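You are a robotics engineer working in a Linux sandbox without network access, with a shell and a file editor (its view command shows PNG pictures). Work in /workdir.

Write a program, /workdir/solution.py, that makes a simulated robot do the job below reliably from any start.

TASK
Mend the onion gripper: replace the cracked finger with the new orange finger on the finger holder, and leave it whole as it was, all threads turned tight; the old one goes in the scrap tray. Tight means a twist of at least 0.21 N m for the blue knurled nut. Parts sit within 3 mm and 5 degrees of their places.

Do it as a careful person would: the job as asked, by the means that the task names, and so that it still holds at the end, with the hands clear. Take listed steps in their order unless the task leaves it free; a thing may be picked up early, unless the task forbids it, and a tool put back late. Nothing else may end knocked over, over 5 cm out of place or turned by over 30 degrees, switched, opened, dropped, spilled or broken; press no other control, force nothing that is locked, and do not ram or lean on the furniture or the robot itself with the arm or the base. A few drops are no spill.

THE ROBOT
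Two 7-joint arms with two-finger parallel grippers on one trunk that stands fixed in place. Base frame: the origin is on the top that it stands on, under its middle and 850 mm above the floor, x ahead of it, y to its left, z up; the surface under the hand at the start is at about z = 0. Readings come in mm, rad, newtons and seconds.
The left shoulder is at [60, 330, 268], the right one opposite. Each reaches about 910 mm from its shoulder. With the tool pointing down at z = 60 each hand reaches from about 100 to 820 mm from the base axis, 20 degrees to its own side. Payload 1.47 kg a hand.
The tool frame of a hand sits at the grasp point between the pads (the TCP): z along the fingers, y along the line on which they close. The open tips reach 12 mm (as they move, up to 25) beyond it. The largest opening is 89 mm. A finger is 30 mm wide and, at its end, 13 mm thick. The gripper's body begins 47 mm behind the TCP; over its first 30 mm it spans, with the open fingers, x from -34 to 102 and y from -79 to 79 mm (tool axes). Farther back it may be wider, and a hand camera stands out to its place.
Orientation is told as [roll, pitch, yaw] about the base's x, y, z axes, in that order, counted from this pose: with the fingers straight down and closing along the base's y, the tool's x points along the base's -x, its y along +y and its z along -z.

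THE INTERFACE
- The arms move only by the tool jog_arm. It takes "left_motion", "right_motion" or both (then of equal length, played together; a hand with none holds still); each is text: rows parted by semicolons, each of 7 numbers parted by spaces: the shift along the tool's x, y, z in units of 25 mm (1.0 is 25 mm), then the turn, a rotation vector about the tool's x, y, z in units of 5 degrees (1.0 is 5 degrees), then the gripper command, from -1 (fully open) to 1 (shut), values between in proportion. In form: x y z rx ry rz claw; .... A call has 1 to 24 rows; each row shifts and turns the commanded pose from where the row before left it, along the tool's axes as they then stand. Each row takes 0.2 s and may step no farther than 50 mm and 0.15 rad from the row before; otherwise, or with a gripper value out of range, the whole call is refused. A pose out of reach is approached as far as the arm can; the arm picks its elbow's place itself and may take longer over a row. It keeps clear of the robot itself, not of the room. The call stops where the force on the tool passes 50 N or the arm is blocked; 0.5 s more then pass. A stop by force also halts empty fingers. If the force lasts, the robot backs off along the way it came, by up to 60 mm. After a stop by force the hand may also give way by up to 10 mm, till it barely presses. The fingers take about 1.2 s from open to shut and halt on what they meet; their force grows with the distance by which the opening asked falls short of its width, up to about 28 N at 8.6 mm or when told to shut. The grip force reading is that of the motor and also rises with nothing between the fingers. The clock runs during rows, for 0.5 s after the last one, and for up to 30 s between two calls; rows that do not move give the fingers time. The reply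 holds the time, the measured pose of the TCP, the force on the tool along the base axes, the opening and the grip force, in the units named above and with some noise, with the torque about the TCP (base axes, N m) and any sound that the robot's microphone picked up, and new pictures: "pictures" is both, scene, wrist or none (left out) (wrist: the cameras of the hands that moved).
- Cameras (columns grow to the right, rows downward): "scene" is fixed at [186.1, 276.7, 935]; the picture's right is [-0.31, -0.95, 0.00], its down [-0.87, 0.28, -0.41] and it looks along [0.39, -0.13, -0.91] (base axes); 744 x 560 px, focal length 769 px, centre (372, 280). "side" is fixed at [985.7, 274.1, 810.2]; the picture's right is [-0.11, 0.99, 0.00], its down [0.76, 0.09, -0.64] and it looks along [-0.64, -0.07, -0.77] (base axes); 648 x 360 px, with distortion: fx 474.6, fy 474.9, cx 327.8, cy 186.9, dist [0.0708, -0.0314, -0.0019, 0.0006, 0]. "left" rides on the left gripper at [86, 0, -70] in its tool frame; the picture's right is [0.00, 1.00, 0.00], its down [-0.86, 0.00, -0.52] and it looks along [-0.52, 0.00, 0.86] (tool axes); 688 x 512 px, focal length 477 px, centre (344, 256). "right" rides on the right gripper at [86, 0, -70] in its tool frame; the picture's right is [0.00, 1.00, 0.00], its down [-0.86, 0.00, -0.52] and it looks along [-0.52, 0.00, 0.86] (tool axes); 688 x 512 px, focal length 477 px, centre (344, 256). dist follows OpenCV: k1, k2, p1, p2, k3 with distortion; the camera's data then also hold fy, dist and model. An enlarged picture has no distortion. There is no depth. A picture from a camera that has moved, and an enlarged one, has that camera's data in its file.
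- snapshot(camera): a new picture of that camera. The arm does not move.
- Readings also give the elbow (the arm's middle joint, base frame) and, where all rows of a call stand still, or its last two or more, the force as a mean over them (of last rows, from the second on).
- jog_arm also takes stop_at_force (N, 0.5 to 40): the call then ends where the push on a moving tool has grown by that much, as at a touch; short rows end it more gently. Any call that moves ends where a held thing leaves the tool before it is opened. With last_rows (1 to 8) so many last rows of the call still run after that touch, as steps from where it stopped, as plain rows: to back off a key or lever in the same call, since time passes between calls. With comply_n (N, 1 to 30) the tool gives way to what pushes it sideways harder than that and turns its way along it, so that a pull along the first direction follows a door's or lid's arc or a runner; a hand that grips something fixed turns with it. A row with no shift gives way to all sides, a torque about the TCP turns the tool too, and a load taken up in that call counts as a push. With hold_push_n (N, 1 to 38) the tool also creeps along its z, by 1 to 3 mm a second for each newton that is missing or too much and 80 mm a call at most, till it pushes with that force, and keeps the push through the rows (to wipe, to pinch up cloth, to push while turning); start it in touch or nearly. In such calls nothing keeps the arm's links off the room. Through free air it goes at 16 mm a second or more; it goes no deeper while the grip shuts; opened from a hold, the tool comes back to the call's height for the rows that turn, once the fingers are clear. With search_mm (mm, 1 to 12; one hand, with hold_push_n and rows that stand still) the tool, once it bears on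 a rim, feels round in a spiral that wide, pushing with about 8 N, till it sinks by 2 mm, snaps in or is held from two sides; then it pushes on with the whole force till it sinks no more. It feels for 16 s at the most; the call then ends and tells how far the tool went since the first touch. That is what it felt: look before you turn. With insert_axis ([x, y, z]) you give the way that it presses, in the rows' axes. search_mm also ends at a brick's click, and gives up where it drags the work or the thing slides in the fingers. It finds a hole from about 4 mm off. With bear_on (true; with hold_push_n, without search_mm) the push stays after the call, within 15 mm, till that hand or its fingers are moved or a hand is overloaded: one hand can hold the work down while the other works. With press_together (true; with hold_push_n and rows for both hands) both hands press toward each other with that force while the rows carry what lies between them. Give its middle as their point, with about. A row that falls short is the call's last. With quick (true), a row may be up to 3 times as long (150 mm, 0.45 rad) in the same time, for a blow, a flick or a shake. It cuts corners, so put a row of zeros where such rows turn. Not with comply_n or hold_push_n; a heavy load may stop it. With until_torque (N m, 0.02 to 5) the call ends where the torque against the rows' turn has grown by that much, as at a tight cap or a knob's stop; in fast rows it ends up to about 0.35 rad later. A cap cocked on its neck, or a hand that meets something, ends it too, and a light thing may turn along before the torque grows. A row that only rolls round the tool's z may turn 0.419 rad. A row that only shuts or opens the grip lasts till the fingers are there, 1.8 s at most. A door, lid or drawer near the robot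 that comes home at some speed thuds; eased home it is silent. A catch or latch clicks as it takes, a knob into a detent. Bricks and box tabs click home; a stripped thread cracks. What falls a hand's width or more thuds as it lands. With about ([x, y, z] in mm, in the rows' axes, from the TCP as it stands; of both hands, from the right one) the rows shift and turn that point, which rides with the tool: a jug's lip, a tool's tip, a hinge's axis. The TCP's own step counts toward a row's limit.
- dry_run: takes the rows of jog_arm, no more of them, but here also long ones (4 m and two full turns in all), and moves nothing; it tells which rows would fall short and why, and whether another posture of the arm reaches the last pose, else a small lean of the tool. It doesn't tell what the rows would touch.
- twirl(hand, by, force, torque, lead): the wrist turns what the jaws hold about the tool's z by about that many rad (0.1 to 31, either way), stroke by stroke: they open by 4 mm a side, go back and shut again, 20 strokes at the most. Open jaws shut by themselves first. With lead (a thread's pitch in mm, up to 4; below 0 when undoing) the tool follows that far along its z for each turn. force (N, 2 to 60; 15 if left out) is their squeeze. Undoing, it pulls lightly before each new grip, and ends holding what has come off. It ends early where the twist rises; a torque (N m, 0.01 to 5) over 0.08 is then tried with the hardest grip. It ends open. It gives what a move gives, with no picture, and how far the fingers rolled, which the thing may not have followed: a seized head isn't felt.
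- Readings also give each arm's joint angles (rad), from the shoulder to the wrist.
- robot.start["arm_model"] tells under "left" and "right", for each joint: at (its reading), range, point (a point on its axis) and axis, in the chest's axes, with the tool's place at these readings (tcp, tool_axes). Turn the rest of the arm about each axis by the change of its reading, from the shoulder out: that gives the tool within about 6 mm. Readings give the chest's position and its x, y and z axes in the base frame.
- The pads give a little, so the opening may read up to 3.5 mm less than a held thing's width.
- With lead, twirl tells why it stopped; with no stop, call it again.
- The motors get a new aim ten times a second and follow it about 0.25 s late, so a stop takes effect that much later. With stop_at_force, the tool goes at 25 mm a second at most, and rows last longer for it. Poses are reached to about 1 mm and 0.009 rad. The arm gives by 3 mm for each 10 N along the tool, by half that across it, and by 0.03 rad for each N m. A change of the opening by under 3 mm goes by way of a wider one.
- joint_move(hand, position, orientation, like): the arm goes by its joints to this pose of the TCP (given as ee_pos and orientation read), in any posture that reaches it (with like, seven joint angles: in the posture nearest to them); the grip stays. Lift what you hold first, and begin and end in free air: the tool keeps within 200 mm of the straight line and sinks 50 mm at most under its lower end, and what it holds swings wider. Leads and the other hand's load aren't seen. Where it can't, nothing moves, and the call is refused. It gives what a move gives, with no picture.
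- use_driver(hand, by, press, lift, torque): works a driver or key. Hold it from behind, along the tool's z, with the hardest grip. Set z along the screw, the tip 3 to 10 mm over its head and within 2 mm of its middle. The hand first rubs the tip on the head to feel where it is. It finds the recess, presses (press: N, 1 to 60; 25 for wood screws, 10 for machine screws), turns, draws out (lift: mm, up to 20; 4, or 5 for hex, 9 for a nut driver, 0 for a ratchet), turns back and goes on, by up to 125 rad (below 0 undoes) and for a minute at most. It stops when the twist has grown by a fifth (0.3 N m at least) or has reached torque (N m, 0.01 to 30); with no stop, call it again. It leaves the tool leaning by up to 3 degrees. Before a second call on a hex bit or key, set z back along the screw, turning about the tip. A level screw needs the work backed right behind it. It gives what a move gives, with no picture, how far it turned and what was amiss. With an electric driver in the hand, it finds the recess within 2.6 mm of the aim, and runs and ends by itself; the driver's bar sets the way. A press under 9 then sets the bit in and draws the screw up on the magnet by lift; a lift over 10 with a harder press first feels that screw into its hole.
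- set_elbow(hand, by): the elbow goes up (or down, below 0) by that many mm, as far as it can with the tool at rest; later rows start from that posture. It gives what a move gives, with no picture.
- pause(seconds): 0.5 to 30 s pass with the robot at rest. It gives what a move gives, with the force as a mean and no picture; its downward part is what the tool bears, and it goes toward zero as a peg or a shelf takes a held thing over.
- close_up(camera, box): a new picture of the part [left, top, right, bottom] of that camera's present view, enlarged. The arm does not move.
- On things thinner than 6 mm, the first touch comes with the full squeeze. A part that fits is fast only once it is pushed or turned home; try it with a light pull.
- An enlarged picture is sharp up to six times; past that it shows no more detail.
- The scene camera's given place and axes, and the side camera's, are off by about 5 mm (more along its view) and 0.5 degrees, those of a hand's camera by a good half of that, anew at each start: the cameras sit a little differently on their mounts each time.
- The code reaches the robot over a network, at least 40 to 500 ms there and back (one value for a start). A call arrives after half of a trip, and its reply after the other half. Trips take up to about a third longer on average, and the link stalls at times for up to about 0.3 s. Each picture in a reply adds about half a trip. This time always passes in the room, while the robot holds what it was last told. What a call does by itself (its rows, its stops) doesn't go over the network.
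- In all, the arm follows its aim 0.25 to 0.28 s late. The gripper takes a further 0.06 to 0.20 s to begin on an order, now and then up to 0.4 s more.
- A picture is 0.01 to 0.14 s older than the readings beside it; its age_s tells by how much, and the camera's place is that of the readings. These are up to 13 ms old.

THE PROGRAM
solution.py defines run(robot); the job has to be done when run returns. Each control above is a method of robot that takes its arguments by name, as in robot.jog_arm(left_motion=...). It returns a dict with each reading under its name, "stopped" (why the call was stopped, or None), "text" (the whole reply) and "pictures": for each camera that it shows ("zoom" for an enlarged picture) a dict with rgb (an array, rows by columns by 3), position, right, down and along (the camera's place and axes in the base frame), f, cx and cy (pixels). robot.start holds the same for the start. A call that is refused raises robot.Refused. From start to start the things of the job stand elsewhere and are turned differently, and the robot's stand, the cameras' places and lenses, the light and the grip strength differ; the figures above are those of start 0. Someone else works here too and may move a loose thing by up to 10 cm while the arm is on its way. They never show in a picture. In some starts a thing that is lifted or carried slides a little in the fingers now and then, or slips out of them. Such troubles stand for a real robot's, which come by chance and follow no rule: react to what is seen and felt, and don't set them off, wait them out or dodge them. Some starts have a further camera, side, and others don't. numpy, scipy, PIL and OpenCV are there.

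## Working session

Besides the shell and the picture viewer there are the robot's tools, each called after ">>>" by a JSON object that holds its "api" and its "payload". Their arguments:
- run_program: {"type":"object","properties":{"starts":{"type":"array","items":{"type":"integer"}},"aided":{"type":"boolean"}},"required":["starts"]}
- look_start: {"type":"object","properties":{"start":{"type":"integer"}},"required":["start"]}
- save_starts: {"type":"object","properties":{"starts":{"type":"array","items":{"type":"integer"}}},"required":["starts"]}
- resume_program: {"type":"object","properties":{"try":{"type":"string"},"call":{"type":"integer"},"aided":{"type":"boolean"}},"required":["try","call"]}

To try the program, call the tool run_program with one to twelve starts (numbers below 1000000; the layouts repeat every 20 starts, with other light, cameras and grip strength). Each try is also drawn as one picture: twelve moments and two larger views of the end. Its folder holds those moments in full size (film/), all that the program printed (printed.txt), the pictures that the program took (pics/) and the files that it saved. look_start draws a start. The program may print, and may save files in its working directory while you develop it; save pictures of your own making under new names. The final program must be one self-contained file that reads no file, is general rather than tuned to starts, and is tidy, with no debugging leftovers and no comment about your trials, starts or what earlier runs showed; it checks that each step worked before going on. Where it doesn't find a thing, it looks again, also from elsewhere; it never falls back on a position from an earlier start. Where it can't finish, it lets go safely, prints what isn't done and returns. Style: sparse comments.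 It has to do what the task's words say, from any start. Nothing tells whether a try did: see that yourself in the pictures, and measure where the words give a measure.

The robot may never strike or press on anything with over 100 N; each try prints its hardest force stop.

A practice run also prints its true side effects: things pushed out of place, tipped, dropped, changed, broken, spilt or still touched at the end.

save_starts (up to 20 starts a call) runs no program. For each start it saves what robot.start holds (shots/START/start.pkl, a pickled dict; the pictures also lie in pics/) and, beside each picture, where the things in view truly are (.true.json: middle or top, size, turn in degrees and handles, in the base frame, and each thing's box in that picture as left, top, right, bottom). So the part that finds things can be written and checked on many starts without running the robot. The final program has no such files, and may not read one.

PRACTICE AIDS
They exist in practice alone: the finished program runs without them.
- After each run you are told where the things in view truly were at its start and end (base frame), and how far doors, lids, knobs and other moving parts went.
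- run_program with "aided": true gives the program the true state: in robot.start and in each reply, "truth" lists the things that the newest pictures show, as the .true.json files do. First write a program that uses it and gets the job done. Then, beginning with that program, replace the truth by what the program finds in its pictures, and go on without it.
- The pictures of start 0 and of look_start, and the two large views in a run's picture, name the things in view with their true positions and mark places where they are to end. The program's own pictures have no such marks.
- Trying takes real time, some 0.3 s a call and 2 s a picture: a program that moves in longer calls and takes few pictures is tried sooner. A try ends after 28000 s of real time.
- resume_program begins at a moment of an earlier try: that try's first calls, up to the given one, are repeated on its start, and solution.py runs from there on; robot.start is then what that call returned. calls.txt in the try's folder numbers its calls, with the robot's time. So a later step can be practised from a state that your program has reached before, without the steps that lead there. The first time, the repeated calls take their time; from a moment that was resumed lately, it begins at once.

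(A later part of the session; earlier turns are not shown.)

```bash
cd /workdir && cat src/f_job.py
```

```text
# ---------------------------------------------------------------- the job

SNUG, TIGHT, STANDOFF = 0.16, 0.32, 50.0
NUT_GRIP = NUT_GRIPS[0]
NUT_GRIP_HEIGHT = NUT_GRIP.height - NUT_GRIP.depth + tip_reach(NUT_GRIP.width)
PECKS = (0, 0, 0.6, -0.6, 1.2, -1.2, 0, 0.6, -0.6, 1.8, -1.8, 0)


class Job(Bench):

    @property
    def held(self):
        return self.arm.parts[0]

    @property
    def slant(self):
        """The tool's tilt at which the held part stands upright."""
        return np.degrees(np.arctan2(self.held.seat[0, 2], -self.held.seat[2, 2]))

    def check_hold(self, view):
        """See how the held part now sits in the jaws."""
        part, best = self.held, (None, 0.0)
        tries = [((0, 0, 0), (4, 3, 2))] + [((x, 0, z), (12, 6, 3, 2)) for x, z in ((0, 0), (0, 6), (6, 0), (-6, 0), (0, -6))]
        for shift, reaches in tries:
            found = fit([view], part.solids, view.tool @ pose(shift) @ part.seat, part.slack_in_jaws, reaches,
                        pivot=view.tool @ pose((0, 0, 18)))
            best = max(best, found, key=lambda f: f[1])
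            if best[1] > 0.8:
                break
        if best[1] > 0.5:
            part.correct(best[0])

    def approach(self, tool):
        self.travel(tool)
        return self.arm.feel(tool, step=5)

    def unmoved(self, thing):
        before = thing.pose
        return self.refit(thing, [self.arm.look()]) and gap(before, thing.pose) < 6

    def hover(self, tool, height, thing):
        """Stop over a tool pose; return whether the thing there is seen where it was."""
        return self.approach(shifted(tool, height * UP)) and self.unmoved(thing)

    def choose_grasp(self, part, failed):
        """A grasp to which the hand can come from above and then along its fingers, unlike those that failed."""
        grasps = sorted(part.grasps(), key=lambda g: sum(np.linalg.norm(difference(g[0], f)) < 40 for f in failed))
        solids, obstacles = self.hiders(part.host or part), self.obstacles(part.host or part)
        for room, margin, roll_limit in ((4, 14, 160), (0.5, 8, 180)):
            for tool, width in grasps:
                opening = min(width + margin, OPEN)
                if (all(self.is_clear(backed(tool, by), opening, solids, room) for by in (0, STANDOFF / 2))
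                        and self.has_room(backed(tool, STANDOFF), opening, obstacles, room, roll_limit)):
                    return tool, width, opening
        raise Trouble(f"there is no room to take the {part.name}")

    def pick(self, part):
        """Take a part and lift it clear."""
        arm, failed = self.arm, []
        for attempt in range(6):
            if part.host is not None:
                self.locate(part.host, 110, arm.roll(self.choose_grasp(part, failed)[0]))
            elif attempt:
                self.find(part)
            tool, width, opening = self.choose_grasp(part, failed)
            grasp = inverse(part.pose) @ tool
            arm.grip(opening)
            if self.approach(backed(tool, STANDOFF)):
                if not self.unmoved(part.host or part) and attempt % 2 == 0:
                    continue
                if arm.descend(part.pose @ grasp, (20, 5, 0), line=-tool[:3, 2]):
                    arm.grip(0)
                    if abs(arm.width - width) < 2.5 and self.draw_out(part):
                        return
                    arm.grip(opening)
                arm.feel(backed(arm.aim, STANDOFF), 12, 5)
            failed.append(tool)
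        raise Trouble(f"the {part.name} could not be taken")

    def draw_out(self, part):
        """Lift the gripped part; if it sticks in its seat, set it back."""
        arm, seat, host, start = self.arm, part.seat, part.host, self.arm.aim
        arm.hold(part)
        if host is None:
            arm.follow(arm.path([shifted(start, 5 * UP), shifted(backed(start, STANDOFF), 5 * UP)], 5), stop_at_force=12)
        elif not arm.rise(part.lift):
            arm.feel(start, 8)
            part.put(seat, host)
        return part.host is arm

    def let_go(self, seat, host=None):
        self.held.put(seat, host)
        self.arm.grip(self.arm.held_width + 14)
        self.arm.rise(25)

    def standing(self, yaw, tilt, place):
        """The tool pose that sets the held part down on a place."""
        tool, part = downward((0, 0, 0), yaw, tilt), self.held
        points = apply(tool @ part.seat, corners(part.solids))
        low = min(points[:, 2].min(), lowest(tool, hand_points(round(self.arm.held_width))[0]))
        return shifted(tool, place - np.r_[(points.min(axis=0) + points.max(axis=0))[:2] / 2, low])

    def touch_down(self, tool):
        """Lower the load till it rests; return whether that was at about the tool's height."""
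        if self.arm.feel(shifted(tool, 13 * UP), step=5):
            self.arm.feel(shifted(tool, -6 * UP), 2.5, 1.5)
        return self.arm.pose[2, 3] - tool[2, 3] < 9

    def placings(self):
        """Yaws, tilts and bare spots for setting the held part down: a finger flat, else as upright as can be."""
        arm, part, obstacles = self.arm, self.held, self.obstacles()
        reach = np.ptp(corners(part.solids), axis=0).max() / 2 + (25 if abs(self.slant) > 60 else 0)
        room = np.minimum(np.min([s.distance(self.spots) for s in obstacles], axis=0) - 12, self.margins) - reach
        cost = np.linalg.norm(self.spots - self.stand.pose[:3, 3], axis=1) - 6 * np.minimum(room, 45) - 1.5 * self.margins
        spots = [self.spots[k] for k in np.argsort(cost) if room[k] > -15][:200:2]
        for steepest in (-47, -42, -36, -28):
            for spot in spots:
                tilt, yaw = self.slant, yaw_of(arm.aim) - 0.3 * arm.roll(arm.aim)
                if isinstance(part, Finger):
                    tilt = min(tilt + 84, tilt - 84, key=abs)
                    head = (downward(spot, 0, tilt) @ part.seat)[:3, 2]
                    yaw = heading(spot - self.stand.pose[:3, 3]) - heading(head)
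                for spin in (0, -45, 45, -90, 90, -135, 135, 180):
                    way = yaw + spin, np.clip(tilt, steepest, 8 - steepest), spot
                    if self.has_room(self.standing(*way), arm.held_width + 14, obstacles, 18):
                        yield way

    def set_aside(self):
        for _ in range(4):
            self.check_hold(self.arm.look())
            way = next(self.placings(), None)
            if way is None:
                break
            self.travel(self.standing(*way))
            self.check_hold(self.arm.look())
            if self.touch_down(self.standing(*way)):
                self.let_go(self.held.pose)
                return
            keep = np.linalg.norm(self.spots - way[2], axis=1) > 70
            self.spots, self.margins = self.spots[keep], self.margins[keep]
            self.arm.rise(40)
        raise Trouble(f"there is no room to put the {self.held.name} down")

    def laying(self, end, tilt):
        """The tool pose that sets the held finger's tip down in one end of the tray."""
        tool = self.tray.pose @ downward((0, 0, 0), end, tilt)
        tip = apply(tool @ self.held.seat, (0, 0, -BLADE))
        return shifted(tool, apply(self.tray.pose @ flat(0, 0, 0, end), (-46, 0, TRAY_FLOOR + 1)) - tip)

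    def scrap(self):
        """Lay the held finger along the tray, tip first."""
        arm, part = self.arm, self.held
        for attempt in range(4):
            self.check_hold(arm.look())
            self.locate(self.tray, 270, arm.roll(arm.aim))
            obstacles = self.obstacles()
            ways = ((end, tilt) for tilt in (40, 30, 15, 0, -15, -30) for end in (0, 180) if 22 < tilt - self.slant < 80)
            way = next((w for w in ways if self.has_room(self.laying(*w), arm.held_width + 14, obstacles, 3)), None)
            if way is None:
                raise Trouble("there is no room to reach the scrap tray")
            if (self.hover(self.laying(*way), 60, self.tray) or attempt % 2) and self.touch_down(self.laying(*way)):
                self.let_go(self.tray.pose @ flat(0, 0, 0, way[0]) @ flat(34, 0, TRAY_FLOOR, 90) @ part.rests[0])
                return
            arm.rise(40)
        raise Trouble("the cracked finger could not be laid in the tray")

    def seating(self, seat):
        return self.stand.pose @ seat @ inverse(self.held.seat)

    def line_up(self, seats, height):
        """Bring the held part over one of these seats, with the camera outward; return which."""
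        arm, obstacles = self.arm, self.obstacles()
        self.check_hold(arm.look())
        for seat in sorted(seats, key=lambda s: -(s @ inverse(self.held.seat))[:2, 0] @ s[:2, 3]):
            if self.has_room(shifted(self.seating(seat), 18 * UP), arm.held_width + 14, obstacles, 1):
                for _ in range(2):
                    self.locate(self.stand, 170, arm.roll(self.seating(seat)))
                    if self.hover(self.seating(seat), height, self.stand):
                        break
                return seat
        raise Trouble(f"there is no room to fit the {self.held.name}")

    def fit_in(self, seat, depth, spins=(0, 90, -90, 180)):
        """Lower the held part into a seat on the stand. It meets the rim at depth above the seat."""
        arm, part = self.arm, self.held
        entry = (0, 0, corners(part.solids)[:, 2].min())
        for _ in range(2):
            lined = self.line_up([seat @ flat(0, 0, 0, spin) for spin in spins], depth + 16)
            for aside in PECKS:
                view = arm.look()
                self.check_hold(view)
                self.refit(self.stand, [view], (6, 3, 2))
                tool = self.seating(lined @ flat(aside, 0))
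                if arm.descend(tool, (depth + 10, depth + 6, depth + 3), apply(part.seat, entry)):
                    arm.feel(shifted(arm.aim, -10 * UP), 3, 1.5)
                if self.sink(tool, depth):
                    self.let_go(lined, self.stand)
                    return
                arm.rise(tool[2, 3] + depth + 14 - arm.pose[2, 3])
        raise Trouble(f"the {part.name} did not go into its place")

    def sink(self, tool, depth):
        """Go on from the rim to the seat; return whether the part got there."""
        arm, near = self.arm, 2.0
        for _ in range(4):
            above = arm.pose[2, 3] - tool[2, 3]
            if above < near:
                return True
            if above < depth - 3 or isinstance(self.held, RoundPart):
                arm.feel(shifted(arm.aim, -(above + 4) * UP), 6, 3 if above > 8 else 1.5)
                if arm.pose[2, 3] - tool[2, 3] < above - 2:
                    continue
            if isinstance(self.held, Finger):
                return above < 18
            arm.follow([arm.aim] * 3, hold_push_n=5, search_mm=3)
            if "it sank" in arm.reply["text"]:
                near = 3.8
        return arm.pose[2, 3] - tool[2, 3] < near

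    def grip_nut(self, roll, height):
        """Take hold of the nut on its stud, with the wrist wound to this roll."""
        arm, stand = self.arm, self.stand
        arm.grip(NUT_GRIP.width + 12)
        for _ in range(3):
            if np.linalg.norm(arm.pose[:3, 3] - stand.pose[:3, 3] - height * UP) > 8:
                self.locate(stand, 90, roll)
                if not (self.hover(arm.rolled(stand.pose[:3, 3] + height * UP, roll), 30, stand)
                        and arm.descend(arm.rolled(stand.pose[:3, 3] + height * UP, roll), (15, 4))):
                    arm.rise(30)
                    continue
            arm.wind(roll)
            self.refit(stand, [arm.look()], (6, 3, 2))
            arm.descend(downward(stand.pose[:3, 3] + height * UP, yaw_of(arm.aim)), (0, 0))
            arm.grip(0)
            if abs(arm.width - NUT_GRIP.width) < 2.5:
                return
            arm.grip(NUT_GRIP.width + 20)
            arm.rise(50)
        raise Lost("the nut could not be gripped")

    def unscrew(self):
        """Turn the nut back, stroke by stroke, till a light pull lifts it."""
        arm, nut = self.arm, self.nut
        for stroke in range(16):
            self.grip_nut(-155, nut.seat[2, 3] + NUT_GRIP_HEIGHT)
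            if stroke == 0:
                arm.follow([arm.aim @ flat(0, 0, 0, -a) for a in (3, 6, 9, 12)])
            before = arm.aim
            arm.screw(arm.wrist - 155)
            turned = arm.aim
            seat = flat(0, 0, min(nut.seat[2, 3] + turned[2, 3] - before[2, 3], LEAD_IN + 1.5))
            nut.put(seat, self.stand)
            arm.hold(nut)
            if arm.feel(shifted(turned, 8 * UP), 4, 1.5):
                return
            nut.put(seat, self.stand)
            arm.move(turned)
        raise Trouble("the nut did not come off")

    def screw_on(self):
        """Set the held nut on the stud and run it down till it is snug."""
        arm, nut = self.arm, self.nut
        self.fit_in(NUT_LOOSE, STUD_TOP - LEAD_IN)
        for stroke in range(14):
            self.grip_nut(155, COVER_TOP + NUT_GRIP_HEIGHT + 1.5)
            free = arm.screw(310, until_torque=SNUG, **({"hold_push_n": 3} if stroke < 2 else {}))
            nut.put(flat(0, 0, max(nut.seat[2, 3] - PITCH * 310 / 360, COVER_TOP)), self.stand)
            if not free:
                break
        arm.grip(NUT_GRIP.width + 14)
        arm.rise(25)

    def tighten(self):
        arm = self.arm
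        for torque in (TIGHT, TIGHT, 0.85 * TIGHT):
            self.grip_nut(60, COVER_TOP + NUT_GRIP_HEIGHT)
            arm.reply = self.robot.twirl(hand=arm.side, by=3, force=30, torque=torque, lead=PITCH)
            arm.aim, arm.opening = arm.pose, arm.width
            if "rose to the torque" in arm.reply["text"]:
                arm.grip(NUT_GRIP.width + 14)
                arm.rise(25)
                if self.measure(self.nut) and self.seated(self.nut, NUT_SEAT):
                    return
        raise Trouble("the nut did not get tight")

    def aside(self, part):
        points = apply(part.pose, corners(part.solids))
        return (part.host is None and lean(part.pose) < 8 and part.bottom < 1
                and all(solid.distance(points).min() > 3 for solid in self.obstacles(part)))

    def in_tray(self, part):
        points = apply(inverse(self.tray.pose) @ part.pose, corners(part.solids))
        return np.all(np.abs(points).max(axis=0) < (78, 39, 40))

    def seated(self, part, seat):
        off = inverse(self.stand.pose @ seat) @ part.pose
        return gap(off, pose()) < 4 and abs(off[2, 3]) < 2.2 and lean(off) < 4.5

    def carry(self, part, deliver, arrived):
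        """Take the part and deliver it. If it falls or misses, find it and begin again."""
        for _ in range(8):
            askew = isinstance(part, RoundPart) and part.host is None and not self.aside(part)
            try:
                if part is self.nut and part.host is self.stand:
                    self.unscrew()
                else:
                    self.pick(part)
                if askew or not part.handy_slants[0] < self.slant < part.handy_slants[1]:
                    self.set_aside()
                else:
                    deliver()
            except Lost as lost:
                print(f"Looking again: {lost}.")
                self.arm.grip(60)
            self.find(part)
            if arrived(part):
                return
        raise Trouble(f"the {part.name} did not get to its place")

    def begin(self):
        other = Arm(self.robot, "right")
        other.move(other.rolled(other.shoulder + (320, 0, 110), 140))
        self.survey()

    def steps(self):
        return [
            ("find the things", self.begin),
            ("take the nut off", lambda: self.carry(self.nut, self.set_aside, self.aside)),
            ("take the cover off", lambda: self.carry(self.cover, self.set_aside, self.aside)),
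            ("find the cracked finger", self.find_cracked),
            ("scrap the cracked finger", lambda: self.carry(self.old, self.scrap, self.in_tray)),
            ("fit the new finger", lambda: self.carry(
                self.new, lambda: self.fit_in(self.slot, BLADE, (0, 180)), lambda part: self.seated(part, self.slot))),
            ("put the cover back", lambda: self.carry(
                self.cover, lambda: self.fit_in(COVER_SEAT, STUD_TOP - HEAD_TOP), lambda part: self.seated(part, COVER_SEAT))),
            ("screw the nut on", lambda: self.carry(self.nut, self.screw_on, lambda part: self.seated(part, NUT_SEAT))),
            ("tighten the nut", self.tighten)]

    def give_up(self):
        """Put down what is held and take the hand clear."""
        arm = self.arm
        with suppress(Trouble, self.robot.Refused):
            if arm.parts:
                self.set_aside()
        with suppress(Trouble, self.robot.Refused):
            if arm.parts:
                arm.feel(shifted(arm.aim, -arm.aim[2, 3] * UP), 3, 5)
                self.let_go(None)
        with suppress(Trouble, self.robot.Refused):
            arm.grip(max(arm.width + 14, arm.opening))
            self.travel(arm.aim)


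def run(robot):
    job = Job(robot)
    steps = job.steps()
    for done, (_, step) in enumerate(steps):
        try:
            step()
        except Exception as trouble:
            print(f"Stopped: {trouble}. Not done: {', '.join(name for name, _ in steps[done:])}.")
            job.give_up()
            return
    print("The onion gripper is mended.")
```

>>> {"api": "run_program", "payload": {"starts": [200,201,202,203,204,205,206,207,208,209]}}

```text
start 200: the program ran to its end; ended at 755 s after 417 calls; force stops 0; side effects: none; picture: runs/027_start200/film.png
truly, at the start (base frame, mm): onion gripper middle [537.0, 365.0, 77.0], turned 161.0 degrees; orange finger middle [531.0, 350.0, 76.0], turned 161.0 degrees; orange finger middle [575.0, 371.0, 76.0], turned -109.0 degrees; orange finger middle [510.0, 393.0, 76.0], turned -109.0 degrees; orange finger middle [435.0, 195.0, 62.0], turned 70.0 degrees; round cover middle [542.0, 382.0, 132.0], turned 161.0 degrees; blue knurled nut middle [543.0, 382.0, 149.0], turned 161.0 degrees; cracked finger middle [554.0, 414.0, 76.0], turned 161.0 degrees; grip scrap top [594.0, 69.0, 4.0], turned 69.0 degrees; onion middle [258.0, 417.0, 31.0], turned 0.0 degrees; onion middle [266.0, 496.0, 36.0], turned 0.0 degrees; onion middle [250.0, 20.0, 31.0], turned 0.0 degrees; finger holder middle [435.0, 195.0, 47.0], turned 70.0 degrees; onion middle [124.0, 510.0, 33.0], turned 0.0 degrees; scrap tray middle [594.0, 69.0, 13.0], turned 69.0 degrees
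truly, at the end (base frame, mm): onion gripper middle [536.0, 366.0, 77.0], turned 161.0 degrees; orange finger middle [531.0, 351.0, 76.0], turned 161.0 degrees; orange finger middle [574.0, 372.0, 76.0], turned -109.0 degrees; orange finger middle [510.0, 394.0, 76.0], turned -109.0 degrees; orange finger middle [552.0, 415.0, 76.0], turned 161.0 degrees; round cover middle [542.0, 384.0, 132.0], turned 165.0 degrees; blue knurled nut middle [542.0, 383.0, 149.0], turned 66.0 degrees; cracked finger middle [593.0, 76.0, 11.0], turned -22.0 degrees; grip scrap top [594.0, 69.0, 4.0], turned 69.0 degrees; finger holder middle [435.0, 195.0, 47.0], turned 70.0 degrees; onion middle [258.0, 417.0, 31.0], turned 0.0 degrees; onion middle [266.0, 496.0, 36.0], turned 0.0 degrees; onion middle [240.0, -310.0, 36.0], turned 0.0 degrees; scrap tray middle [594.0, 69.0, 13.0], turned 69.0 degrees
The onion gripper is mended.

start 201: the program ran to its end; ended at 608 s after 357 calls; force stops 0; side effects: none; picture: runs/027_start201/film.png
truly, at the start (base frame, mm): onion gripper middle [456.0, 298.0, 77.0], turned 171.0 degrees; orange finger middle [454.0, 281.0, 76.0], turned 171.0 degrees; orange finger middle [493.0, 310.0, 76.0], turned -99.0 degrees; orange finger middle [425.0, 320.0, 76.0], turned -99.0 degrees; orange finger middle [475.0, 81.0, 62.0], turned 59.0 degrees; round cover middle [459.0, 315.0, 132.0], turned 172.0 degrees; blue knurled nut middle [459.0, 315.0, 149.0], turned 171.0 degrees; cracked finger middle [464.0, 348.0, 76.0], turned 171.0 degrees; grip scrap top [589.0, 128.0, 4.0], turned 89.0 degrees; finger holder middle [475.0, 81.0, 47.0], turned 59.0 degrees; onion middle [200.0, -30.0, 31.0], turned 0.0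 degrees; onion middle [208.0, 367.0, 31.0], turned 0.0 degrees; onion middle [216.0, 446.0, 36.0], turned 0.0 degrees; scrap tray middle [589.0, 128.0, 13.0], turned 89.0 degrees; onion middle [74.0, 460.0, 33.0], turned 0.0 degrees
truly, at the end (base frame, mm): onion gripper middle [456.0, 298.0, 77.0], turned 172.0 degrees; orange finger middle [453.0, 282.0, 76.0], turned 172.0 degrees; orange finger middle [492.0, 311.0, 76.0], turned -98.0 degrees; orange finger middle [424.0, 321.0, 76.0], turned -98.0 degrees; orange finger middle [463.0, 349.0, 76.0], turned 172.0 degrees; round cover middle [458.0, 315.0, 132.0], turned 171.0 degrees; blue knurled nut middle [458.0, 316.0, 149.0], turned 55.0 degrees; cracked finger middle [590.0, 133.0, 11.0], turned -1.0 degrees; grip scrap top [589.0, 127.0, 4.0], turned 89.0 degrees; onion middle [208.0, 367.0, 31.0], turned 0.0 degrees; onion middle [216.0, 446.0, 36.0], turned 0.0 degrees; finger holder middle [475.0, 81.0, 47.0], turned 59.0 degrees; scrap tray middle [589.0, 127.0, 13.0], turned 89.0 degrees; onion middle [190.0, -360.0, 36.0], turned 0.0 degrees; onion middle [74.0, 460.0, 33.0], turned 0.0 degrees
The onion gripper is mended.

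start 202: the program ran to its end; ended at 671 s after 354 calls; force stops 0; side effects: none; picture: runs/027_start202/film.png
truly, at the start (base frame, mm): onion gripper middle [480.0, 361.0, 77.0], turned -177.0 degrees; orange finger middle [481.0, 345.0, 76.0], turned -177.0 degrees; orange finger middle [513.0, 381.0, 76.0], turned -87.0 degrees; orange finger middle [445.0, 377.0, 76.0], turned -87.0 degrees; orange finger middle [583.0, 193.0, 62.0], turned 51.0 degrees; round cover middle [479.0, 379.0, 132.0], turned -177.0 degrees; blue knurled nut middle [479.0, 379.0, 149.0], turned -177.0 degrees; cracked finger middle [477.0, 412.0, 76.0], turned -177.0 degrees; grip scrap top [620.0, 353.0, 4.0], turned 95.0 degrees; onion middle [250.0, 20.0, 31.0], turned 0.0 degrees; onion middle [258.0, 417.0, 31.0], turned 0.0 degrees; onion middle [266.0, 496.0, 36.0], turned 0.0 degrees; finger holder middle [583.0, 193.0, 47.0], turned 51.0 degrees; scrap tray middle [620.0, 353.0, 13.0], turned 95.0 degrees; onion middle [124.0, 510.0, 33.0], turned 0.0 degrees
truly, at the end (base frame, mm): onion gripper middle [480.0, 362.0, 77.0], turned -176.0 degrees; orange finger middle [482.0, 345.0, 76.0], turned -176.0 degrees; orange finger middle [514.0, 381.0, 76.0], turned -86.0 degrees; orange finger middle [445.0, 377.0, 76.0], turned -86.0 degrees; orange finger middle [478.0, 414.0, 76.0], turned -176.0 degrees; round cover middle [479.0, 379.0, 132.0], turned -177.0 degrees; blue knurled nut middle [479.0, 379.0, 149.0], turned -46.0 degrees; cracked finger middle [619.0, 360.0, 11.0], turned 5.0 degrees; grip scrap top [620.0, 353.0, 4.0], turned 95.0 degrees; onion middle [258.0, 417.0, 31.0], turned 0.0 degrees; scrap tray middle [620.0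, 353.0, 13.0], turned 95.0 degrees; onion middle [266.0, 496.0, 36.0], turned 0.0 degrees; finger holder middle [583.0, 193.0, 47.0], turned 51.0 degrees; onion middle [124.0, 510.0, 33.0], turned 0.0 degrees
The onion gripper is mended.

start 203: the program ran to its end; ended at 325 s after 175 calls; force stops 0; side effects: none; picture: runs/027_start203/film.png
truly, at the start (base frame, mm): onion gripper middle [551.0, 359.0, 77.0], turned -176.0 degrees; orange finger middle [552.0, 343.0, 76.0], turned -176.0 degrees; orange finger middle [584.0, 379.0, 76.0], turned -86.0 degrees; orange finger middle [516.0, 374.0, 76.0], turned -86.0 degrees; orange finger middle [500.0, 155.0, 62.0], turned 86.0 degrees; round cover middle [549.0, 376.0, 132.0], turned -175.0 degrees; blue knurled nut middle [550.0, 376.0, 149.0], turned -176.0 degrees; cracked finger middle [547.0, 410.0, 76.0], turned -176.0 degrees; grip scrap top [547.0, 18.0, 4.0], turned 120.0 degrees; finger holder middle [500.0, 155.0, 47.0], turned 86.0 degrees; scrap tray middle [547.0, 18.0, 13.0], turned 120.0 degrees; onion middle [250.0, 20.0, 31.0], turned 0.0 degrees; onion middle [266.0, 496.0, 36.0], turned 0.0 degrees; onion middle [258.0, 417.0, 31.0], turned 0.0 degrees
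truly, at the end (base frame, mm): onion gripper middle [551.0, 359.0, 77.0], turned -175.0 degrees; orange finger middle [552.0, 343.0, 76.0], turned -175.0 degrees; orange finger middle [583.0, 379.0, 76.0], turned -85.0 degrees; orange finger middle [516.0, 374.0, 76.0], turned -85.0 degrees; orange finger middle [500.0, 155.0, 62.0], turned 86.0 degrees; round cover middle [549.0, 376.0, 133.0], turned -175.0 degrees; blue knurled nut middle [621.0, 198.0, 8.0], turned -87.0 degrees; cracked finger middle [547.0, 410.0, 76.0], turned -175.0 degrees; grip scrap top [547.0, 18.0, 4.0], turned 120.0 degrees; onion middle [258.0, 417.0, 31.0], turned 0.0 degrees; onion middle [266.0, 496.0, 36.0], turned 0.0 degrees; onion middle [124.0, 510.0, 33.0], turned 0.0 degrees; onion middle [250.0, 20.0, 31.0], turned 0.0 degrees; onion middle [240.0, -310.0, 36.0], turned 0.0 degrees; finger holder middle [500.0, 155.0, 47.0], turned 86.0 degrees
Looking again: the nut slipped out of the jaws.
Stopped: row 1 steps farther than a row can; nothing moved. Not done: take the nut off, take the cover off, find the cracked finger, scrap the cracked finger, fit the new finger, put the cover back, screw the nut on, tighten the nut.

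start 204: the program ran to its end; ended at 555 s after 340 calls; force stops 0; side effects: none; picture: runs/027_start204/film.png
truly, at the start (base frame, mm): onion gripper middle [503.0, 354.0, 77.0], turned -172.0 degrees; orange finger middle [505.0, 338.0, 76.0], turned -172.0 degrees; orange finger middle [534.0, 376.0, 76.0], turned -82.0 degrees; orange finger middle [467.0, 366.0, 76.0], turned -82.0 degrees; orange finger middle [472.0, 210.0, 62.0], turned 79.0 degrees; round cover middle [500.0, 371.0, 132.0], turned -172.0 degrees; blue knurled nut middle [500.0, 371.0, 149.0], turned -172.0 degrees; cracked finger middle [496.0, 405.0, 76.0], turned -172.0 degrees; grip scrap top [531.0, 57.0, 4.0], turned 72.0 degrees; onion middle [258.0, 417.0, 31.0], turned 0.0 degrees; scrap tray middle [531.0, 57.0, 13.0], turned 72.0 degrees; onion middle [266.0, 496.0, 36.0], turned 0.0 degrees; finger holder middle [472.0, 210.0, 47.0], turned 79.0 degrees; onion middle [250.0, 20.0, 31.0], turned 0.0 degrees; onion middle [124.0, 510.0, 33.0], turned 0.0 degrees
truly, at the end (base frame, mm): onion gripper middle [503.0, 354.0, 77.0], turned -172.0 degrees; orange finger middle [506.0, 338.0, 76.0], turned -172.0 degrees; orange finger middle [534.0, 376.0, 76.0], turned -82.0 degrees; orange finger middle [467.0, 366.0, 76.0], turned -82.0 degrees; orange finger middle [495.0, 405.0, 76.0], turned -172.0 degrees; round cover middle [500.0, 372.0, 132.0], turned -171.0 degrees; blue knurled nut middle [500.0, 371.0, 149.0], turned 161.0 degrees; cracked finger middle [535.0, 63.0, 11.0], turned -18.0 degrees; grip scrap top [531.0, 57.0, 4.0], turned 72.0 degrees; finger holder middle [472.0, 210.0, 47.0], turned 79.0 degrees; onion middle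 [258.0, 417.0, 31.0], turned 0.0 degrees; onion middle [266.0, 496.0, 36.0], turned 0.0 degrees; onion middle [240.0, -310.0, 36.0], turned 0.0 degrees; scrap tray middle [531.0, 57.0, 13.0], turned 72.0 degrees; onion middle [124.0, 510.0, 33.0], turned 0.0 degrees
The onion gripper is mended.

start 205: the program ran to its end; ended at 589 s after 357 calls; force stops 0; side effects: none; picture: runs/027_start205/film.png
truly, at the start (base frame, mm): onion gripper middle [573.0, 380.0, 77.0], turned 177.0 degrees; orange finger middle [572.0, 363.0, 76.0], turned 177.0 degrees; orange finger middle [608.0, 395.0, 76.0], turned -93.0 degrees; orange finger middle [540.0, 399.0, 76.0], turned -93.0 degrees; orange finger middle [518.0, 140.0, 62.0], turned 69.0 degrees; round cover middle [574.0, 397.0, 132.0], turned 177.0 degrees; blue knurled nut middle [574.0, 397.0, 149.0], turned 177.0 degrees; cracked finger middle [576.0, 431.0, 76.0], turned 177.0 degrees; grip scrap top [640.0, 142.0, 4.0], turned 84.0 degrees; onion middle [266.0, 496.0, 36.0], turned 0.0 degrees; finger holder middle [518.0, 140.0, 47.0], turned 69.0 degrees; onion middle [258.0, 417.0, 31.0], turned 0.0 degrees; onion middle [250.0, 20.0, 31.0], turned 0.0 degrees; onion middle [124.0, 510.0, 33.0], turned 0.0 degrees; scrap tray middle [640.0, 142.0, 13.0], turned 84.0 degrees
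truly, at the end (base frame, mm): onion gripper middle [572.0, 381.0, 77.0], turned 178.0 degrees; orange finger middle [571.0, 364.0, 76.0], turned 178.0 degrees; orange finger middle [607.0, 397.0, 76.0], turned -92.0 degrees; orange finger middle [539.0, 400.0, 76.0], turned -92.0 degrees; orange finger middle [574.0, 433.0, 76.0], turned 178.0 degrees; round cover middle [573.0, 399.0, 132.0], turned 177.0 degrees; blue knurled nut middle [573.0, 398.0, 149.0], turned 124.0 degrees; cracked finger middle [641.0, 142.0, 11.0], turned 175.0 degrees; grip scrap top [640.0, 142.0, 4.0], turned 84.0 degrees; finger holder middle [518.0, 140.0, 47.0], turned 69.0 degrees; scrap tray middle [640.0, 142.0, 13.0], turned 84.0 degrees; onion middle [240.0, -310.0, 36.0], turned 0.0 degrees; onion middle [258.0, 417.0, 31.0], turned 0.0 degrees; onion middle [266.0, 496.0, 36.0], turned 0.0 degrees
The onion gripper is mended.

start 206: the program ran to its end; ended at 649 s after 379 calls; force stops 0; side effects: none; picture: runs/027_start206/film.png
truly, at the start (base frame, mm): onion gripper middle [475.0, 350.0, 77.0], turned 170.0 degrees; orange finger middle [472.0, 333.0, 76.0], turned 170.0 degrees; orange finger middle [512.0, 361.0, 76.0], turned -100.0 degrees; orange finger middle [445.0, 372.0, 76.0], turned -100.0 degrees; orange finger middle [503.0, 141.0, 62.0], turned 103.0 degrees; round cover middle [478.0, 367.0, 132.0], turned 170.0 degrees; blue knurled nut middle [478.0, 367.0, 149.0], turned 170.0 degrees; cracked finger middle [484.0, 400.0, 76.0], turned 170.0 degrees; grip scrap top [597.0, -16.0, 4.0], turned 72.0 degrees; onion middle [266.0, 496.0, 36.0], turned 0.0 degrees; onion middle [258.0, 417.0, 31.0], turned 0.0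 degrees; onion middle [250.0, 20.0, 31.0], turned 0.0 degrees; onion middle [124.0, 510.0, 33.0], turned 0.0 degrees; finger holder middle [503.0, 141.0, 47.0], turned 103.0 degrees
truly, at the end (base frame, mm): onion gripper middle [474.0, 351.0, 77.0], turned 171.0 degrees; orange finger middle [472.0, 334.0, 76.0], turned 171.0 degrees; orange finger middle [511.0, 363.0, 76.0], turned -99.0 degrees; orange finger middle [444.0, 373.0, 76.0], turned -99.0 degrees; orange finger middle [483.0, 402.0, 76.0], turned 171.0 degrees; round cover middle [478.0, 368.0, 132.0], turned 174.0 degrees; blue knurled nut middle [477.0, 368.0, 149.0], turned 14.0 degrees; cracked finger middle [598.0, -8.0, 11.0], turned -18.0 degrees; grip scrap top [597.0, -16.0, 4.0], turned 72.0 degrees; finger holder middle [503.0, 141.0, 47.0], turned 103.0 degrees; onion middle [258.0, 417.0, 31.0], turned 0.0 degrees; onion middle [266.0, 496.0, 36.0], turned 0.0 degrees; onion middle [240.0, -310.0, 36.0], turned 0.0 degrees
Looking again: the new finger slipped out of the jaws.
The onion gripper is mended.

start 207: the program ran to its end; ended at 595 s after 343 calls; force stops 0; side effects: none; picture: runs/027_start207/film.png
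truly, at the start (base frame, mm): onion gripper middle [514.0, 364.0, 77.0], turned 164.0 degrees; orange finger middle [510.0, 348.0, 76.0], turned 164.0 degrees; orange finger middle [552.0, 371.0, 76.0], turned -106.0 degrees; orange finger middle [486.0, 390.0, 76.0], turned -106.0 degrees; orange finger middle [511.0, 122.0, 62.0], turned 130.0 degrees; round cover middle [519.0, 381.0, 132.0], turned 164.0 degrees; blue knurled nut middle [519.0, 381.0, 149.0], turned 164.0 degrees; cracked finger middle [528.0, 413.0, 76.0], turned 164.0 degrees; grip scrap top [615.0, 29.0, 4.0], turned 97.0 degrees; onion middle [250.0, 20.0, 31.0], turned 0.0 degrees; onion middle [258.0, 417.0, 31.0], turned 0.0 degrees; onion middle [266.0, 496.0, 36.0], turned 0.0 degrees; finger holder middle [511.0, 122.0, 47.0], turned 130.0 degrees
truly, at the end (base frame, mm): onion gripper middle [514.0, 364.0, 77.0], turned 164.0 degrees; orange finger middle [510.0, 348.0, 76.0], turned 164.0 degrees; orange finger middle [552.0, 371.0, 76.0], turned -106.0 degrees; orange finger middle [486.0, 390.0, 76.0], turned -106.0 degrees; orange finger middle [528.0, 414.0, 76.0], turned 164.0 degrees; round cover middle [518.0, 380.0, 132.0], turned 165.0 degrees; blue knurled nut middle [519.0, 381.0, 149.0], turned 132.0 degrees; cracked finger middle [615.0, 33.0, 11.0], turned 7.0 degrees; grip scrap top [615.0, 29.0, 4.0], turned 97.0 degrees; onion middle [258.0, 417.0, 31.0], turned 0.0 degrees; onion middle [266.0, 496.0, 36.0], turned 0.0 degrees; finger holder middle [511.0, 122.0, 47.0], turned 130.0 degrees; onion middle [240.0, -310.0, 36.0], turned 0.0 degrees; onion middle [124.0, 510.0, 33.0], turned 0.0 degrees
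The onion gripper is mended.

start 208: the program ran to its end; ended at 632 s after 351 calls; force stops 0; side effects: none; picture: runs/027_start208/film.png
truly, at the start (base frame, mm): onion gripper middle [557.0, 364.0, 77.0], turned 162.0 degrees; orange finger middle [552.0, 348.0, 76.0], turned 162.0 degrees; orange finger middle [595.0, 370.0, 76.0], turned -108.0 degrees; orange finger middle [531.0, 392.0, 76.0], turned -108.0 degrees; orange finger middle [575.0, 233.0, 62.0], turned 92.0 degrees; round cover middle [563.0, 381.0, 132.0], turned 162.0 degrees; blue knurled nut middle [563.0, 381.0, 149.0], turned 162.0 degrees; cracked finger middle [574.0, 413.0, 76.0], turned 162.0 degrees; grip scrap top [599.0, 104.0, 4.0], turned 64.0 degrees; onion middle [250.0, 20.0, 31.0], turned 0.0 degrees; finger holder middle [575.0, 233.0, 47.0], turned 92.0 degrees; scrap tray middle [599.0, 104.0, 13.0], turned 64.0 degrees; onion middle [258.0, 417.0, 31.0], turned 0.0 degrees; onion middle [266.0, 496.0, 36.0], turned 0.0 degrees
truly, at the end (base frame, mm): onion gripper middle [557.0, 365.0, 77.0], turned 163.0 degrees; orange finger middle [552.0, 350.0, 76.0], turned 163.0 degrees; orange finger middle [594.0, 372.0, 76.0], turned -107.0 degrees; orange finger middle [573.0, 415.0, 76.0], turned 163.0 degrees; round cover middle [562.0, 382.0, 132.0], turned 162.0 degrees; blue knurled nut middle [562.0, 382.0, 149.0], turned -83.0 degrees; cracked finger middle [599.0, 107.0, 11.0], turned -26.0 degrees; grip scrap top [599.0, 104.0, 4.0], turned 64.0 degrees; finger holder middle [575.0, 233.0, 47.0], turned 92.0 degrees; scrap tray middle [599.0, 104.0, 13.0], turned 64.0 degrees; onion middle [240.0, -310.0, 36.0], turned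 0.0 degrees; onion middle [258.0, 417.0, 31.0], turned 0.0 degrees; onion middle [266.0, 496.0, 36.0], turned 0.0 degrees
The onion gripper is mended.

start 209: the program ran to its end; ended at 663 s after 354 calls; force stops 0; side effects: none; picture: runs/027_start209/film.png
truly, at the start (base frame, mm): onion gripper middle [509.0, 353.0, 77.0], turned 166.0 degrees; orange finger middle [505.0, 337.0, 76.0], turned 166.0 degrees; orange finger middle [546.0, 362.0, 76.0], turned -104.0 degrees; orange finger middle [480.0, 378.0, 76.0], turned -104.0 degrees; orange finger middle [502.0, 181.0, 62.0], turned 98.0 degrees; round cover middle [513.0, 370.0, 132.0], turned 166.0 degrees; blue knurled nut middle [513.0, 370.0, 149.0], turned 166.0 degrees; cracked finger middle [521.0, 403.0, 76.0], turned 166.0 degrees; grip scrap top [644.0, 66.0, 4.0], turned 93.0 degrees; onion middle [250.0, 20.0, 31.0], turned 0.0 degrees; finger holder middle [502.0, 181.0, 47.0], turned 98.0 degrees; onion middle [266.0, 496.0, 36.0], turned 0.0 degrees; onion middle [258.0, 417.0, 31.0], turned 0.0 degrees
truly, at the end (base frame, mm): onion gripper middle [509.0, 353.0, 77.0], turned 166.0 degrees; orange finger middle [505.0, 337.0, 76.0], turned 166.0 degrees; orange finger middle [546.0, 362.0, 76.0], turned -104.0 degrees; orange finger middle [480.0, 378.0, 76.0], turned -104.0 degrees; orange finger middle [522.0, 403.0, 76.0], turned 166.0 degrees; round cover middle [514.0, 370.0, 132.0], turned 166.0 degrees; blue knurled nut middle [513.0, 370.0, 149.0], turned 54.0 degrees; cracked finger middle [644.0, 68.0, 11.0], turned 5.0 degrees; grip scrap top [644.0, 66.0, 4.0], turned 93.0 degrees; finger holder middle [502.0, 181.0, 47.0], turned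 98.0 degrees; onion middle [240.0, -310.0, 36.0], turned 0.0 degrees; onion middle [258.0, 417.0, 31.0], turned 0.0 degrees; scrap tray middle [644.0, 66.0, 13.0], turned 93.0 degrees; onion middle [266.0, 496.0, 36.0], turned 0.0 degrees
The onion gripper is mended.
```

```bash
cd /workdir && cp solution.py tmp/sol_027.py && ls runs/027_start203 runs/027_start203/pics | head -80; cut -c1-260 runs/027_start203/calls.txt | tail -125
```

```text
runs/027_start203:
calls.txt
film
film.png
pics
printed.txt
solution.py

runs/027_start203/pics:
000_left.json
000_left.png
000_right.json
000_right.png
000_scene.json
000_scene.png
000_side.json
000_side.png
004_left.json
004_left.png
007_left.json
007_left.png
009_left.json
009_left.png
012_left.json
012_left.png
014_left.json
014_left.png
018_left.json
018_left.png
021_left.json
021_left.png
024_left.json
024_left.png
027_left.json
027_left.png
031_left.json
031_left.png
036_left.json
036_left.png
048_left.json
048_left.png
060_left.json
060_left.png
071_left.json
071_left.png
082_left.json
082_left.png
093_left.json
093_left.png
103_left.json
103_left.png
114_left.json
114_left.png
121_left.json
121_left.png
127_left.json
127_left.png
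129_left.json
129_left.png
132_left.json
132_left.png
134_left.json
134_left.png
137_left.json
137_left.png
150_left.json
150_left.png
157_left.json
157_left.png
163_left.json
163_left.png
171_left.json
171_left.png
173_left.json
173_left.png
180_left.json
180_left.png
187_left.json
187_left.png
191_left.json
50 95.6 s jog_arm
51 98.9 s jog_arm
52 100.5 s jog_arm
53 101.4 s jog_arm
54 102.5 s jog_arm
55 105.8 s jog_arm
56 105.9 s snapshot
57 107.2 s jog_arm
58 108.0 s jog_arm
59 109.3 s jog_arm
60 112.6 s jog_arm
61 113.9 s jog_arm
62 114.8 s jog_arm
63 116.1 s jog_arm
64 119.4 s jog_arm
65 119.5 s snapshot
66 120.8 s jog_arm
67 121.6 s jog_arm
68 123.1 s jog_arm
69 126.4 s jog_arm
70 127.7 s jog_arm
71 128.6 s jog_arm
72 130.3 s jog_arm
73 133.6 s jog_arm
74 133.7 s snapshot
75 134.9 s jog_arm
76 135.8 s jog_arm
77 137.1 s jog_arm
78 140.5 s jog_arm
79 141.8 s jog_arm
80 142.7 s jog_arm
81 143.8 s jog_arm
82 147.1 s jog_arm
83 147.2 s snapshot
84 148.6 s jog_arm
85 149.5 s jog_arm
86 150.8 s jog_arm
87 154.1 s jog_arm
88 155.3 s jog_arm
89 156.3 s jog_arm
90 157.6 s jog_arm
91 161.0 s jog_arm
92 161.1 s snapshot
93 162.3 s jog_arm
94 163.2 s jog_arm
95 164.7 s jog_arm
96 167.9 s jog_arm
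97 169.8 s jog_arm
98 170.0 s snapshot
99 170.3 s dry_run
100 174.8 s jog_arm
101 176.5 s jog_arm
102 178.4 s jog_arm
103 178.5 s snapshot
104 182.7 s jog_arm
105 182.8 s snapshot
106 188.1 s jog_arm
107 188.2 s snapshot
108 195.3 s jog_arm
109 195.4 s snapshot
110 198.8 s jog_arm
111 199.0 s snapshot
112 202.5 s dry_run
113 202.7 s dry_run
114 202.9 s dry_run
115 203.2 s dry_run
116 203.5 s dry_run
117 203.7 s dry_run
118 204.9 s jog_arm
119 209.4 s jog_arm
120 211.2 s set_elbow
121 216.7 s jog_arm
122 218.2 s jog_arm
123 218.3 s snapshot
124 220.9 s jog_arm
125 222.4 s jog_arm
126 223.5 s jog_arm
127 225.0 s jog_arm
128 228.2 s jog_arm
129 228.4 s snapshot
130 229.4 s dry_run
131 234.9 s jog_arm
132 236.9 s jog_arm
133 237.9 s set_elbow
134 238.1 s snapshot
135 243.7 s jog_arm
136 246.2 s jog_arm
137 248.9 s jog_arm
138 250.3 s jog_arm
139 252.2 s jog_arm
140 255.5 s jog_arm
141 255.6 s snapshot
142 259.0 s jog_arm
143 259.2 s snapshot
144 262.6 s dry_run
145 263.5 s jog_arm
146 267.2 s jog_arm
147 272.7 s jog_arm
148 274.3 s jog_arm
149 274.5 s snapshot
150 276.9 s jog_arm
151 278.6 s jog_arm
152 279.7 s jog_arm
153 281.2 s jog_arm
154 284.3 s jog_arm
155 284.4 s snapshot
156 286.0 s dry_run
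157 290.5 s jog_arm
158 291.5 s set_elbow
159 291.7 s snapshot
160 297.4 s jog_arm
161 300.1 s jog_arm
162 303.2 s jog_arm
163 304.6 s jog_arm
164 306.4 s jog_arm
165 308.7 s jog_arm
166 308.9 s snapshot
167 310.1 s jog_arm
168 310.2 s snapshot
169 312.9 s jog_arm
170 313.0 s snapshot
171 321.4 s jog_arm
172 322.8 s jog_arm
173 323.9 s jog_arm
174 324.8 s set_elbow
```

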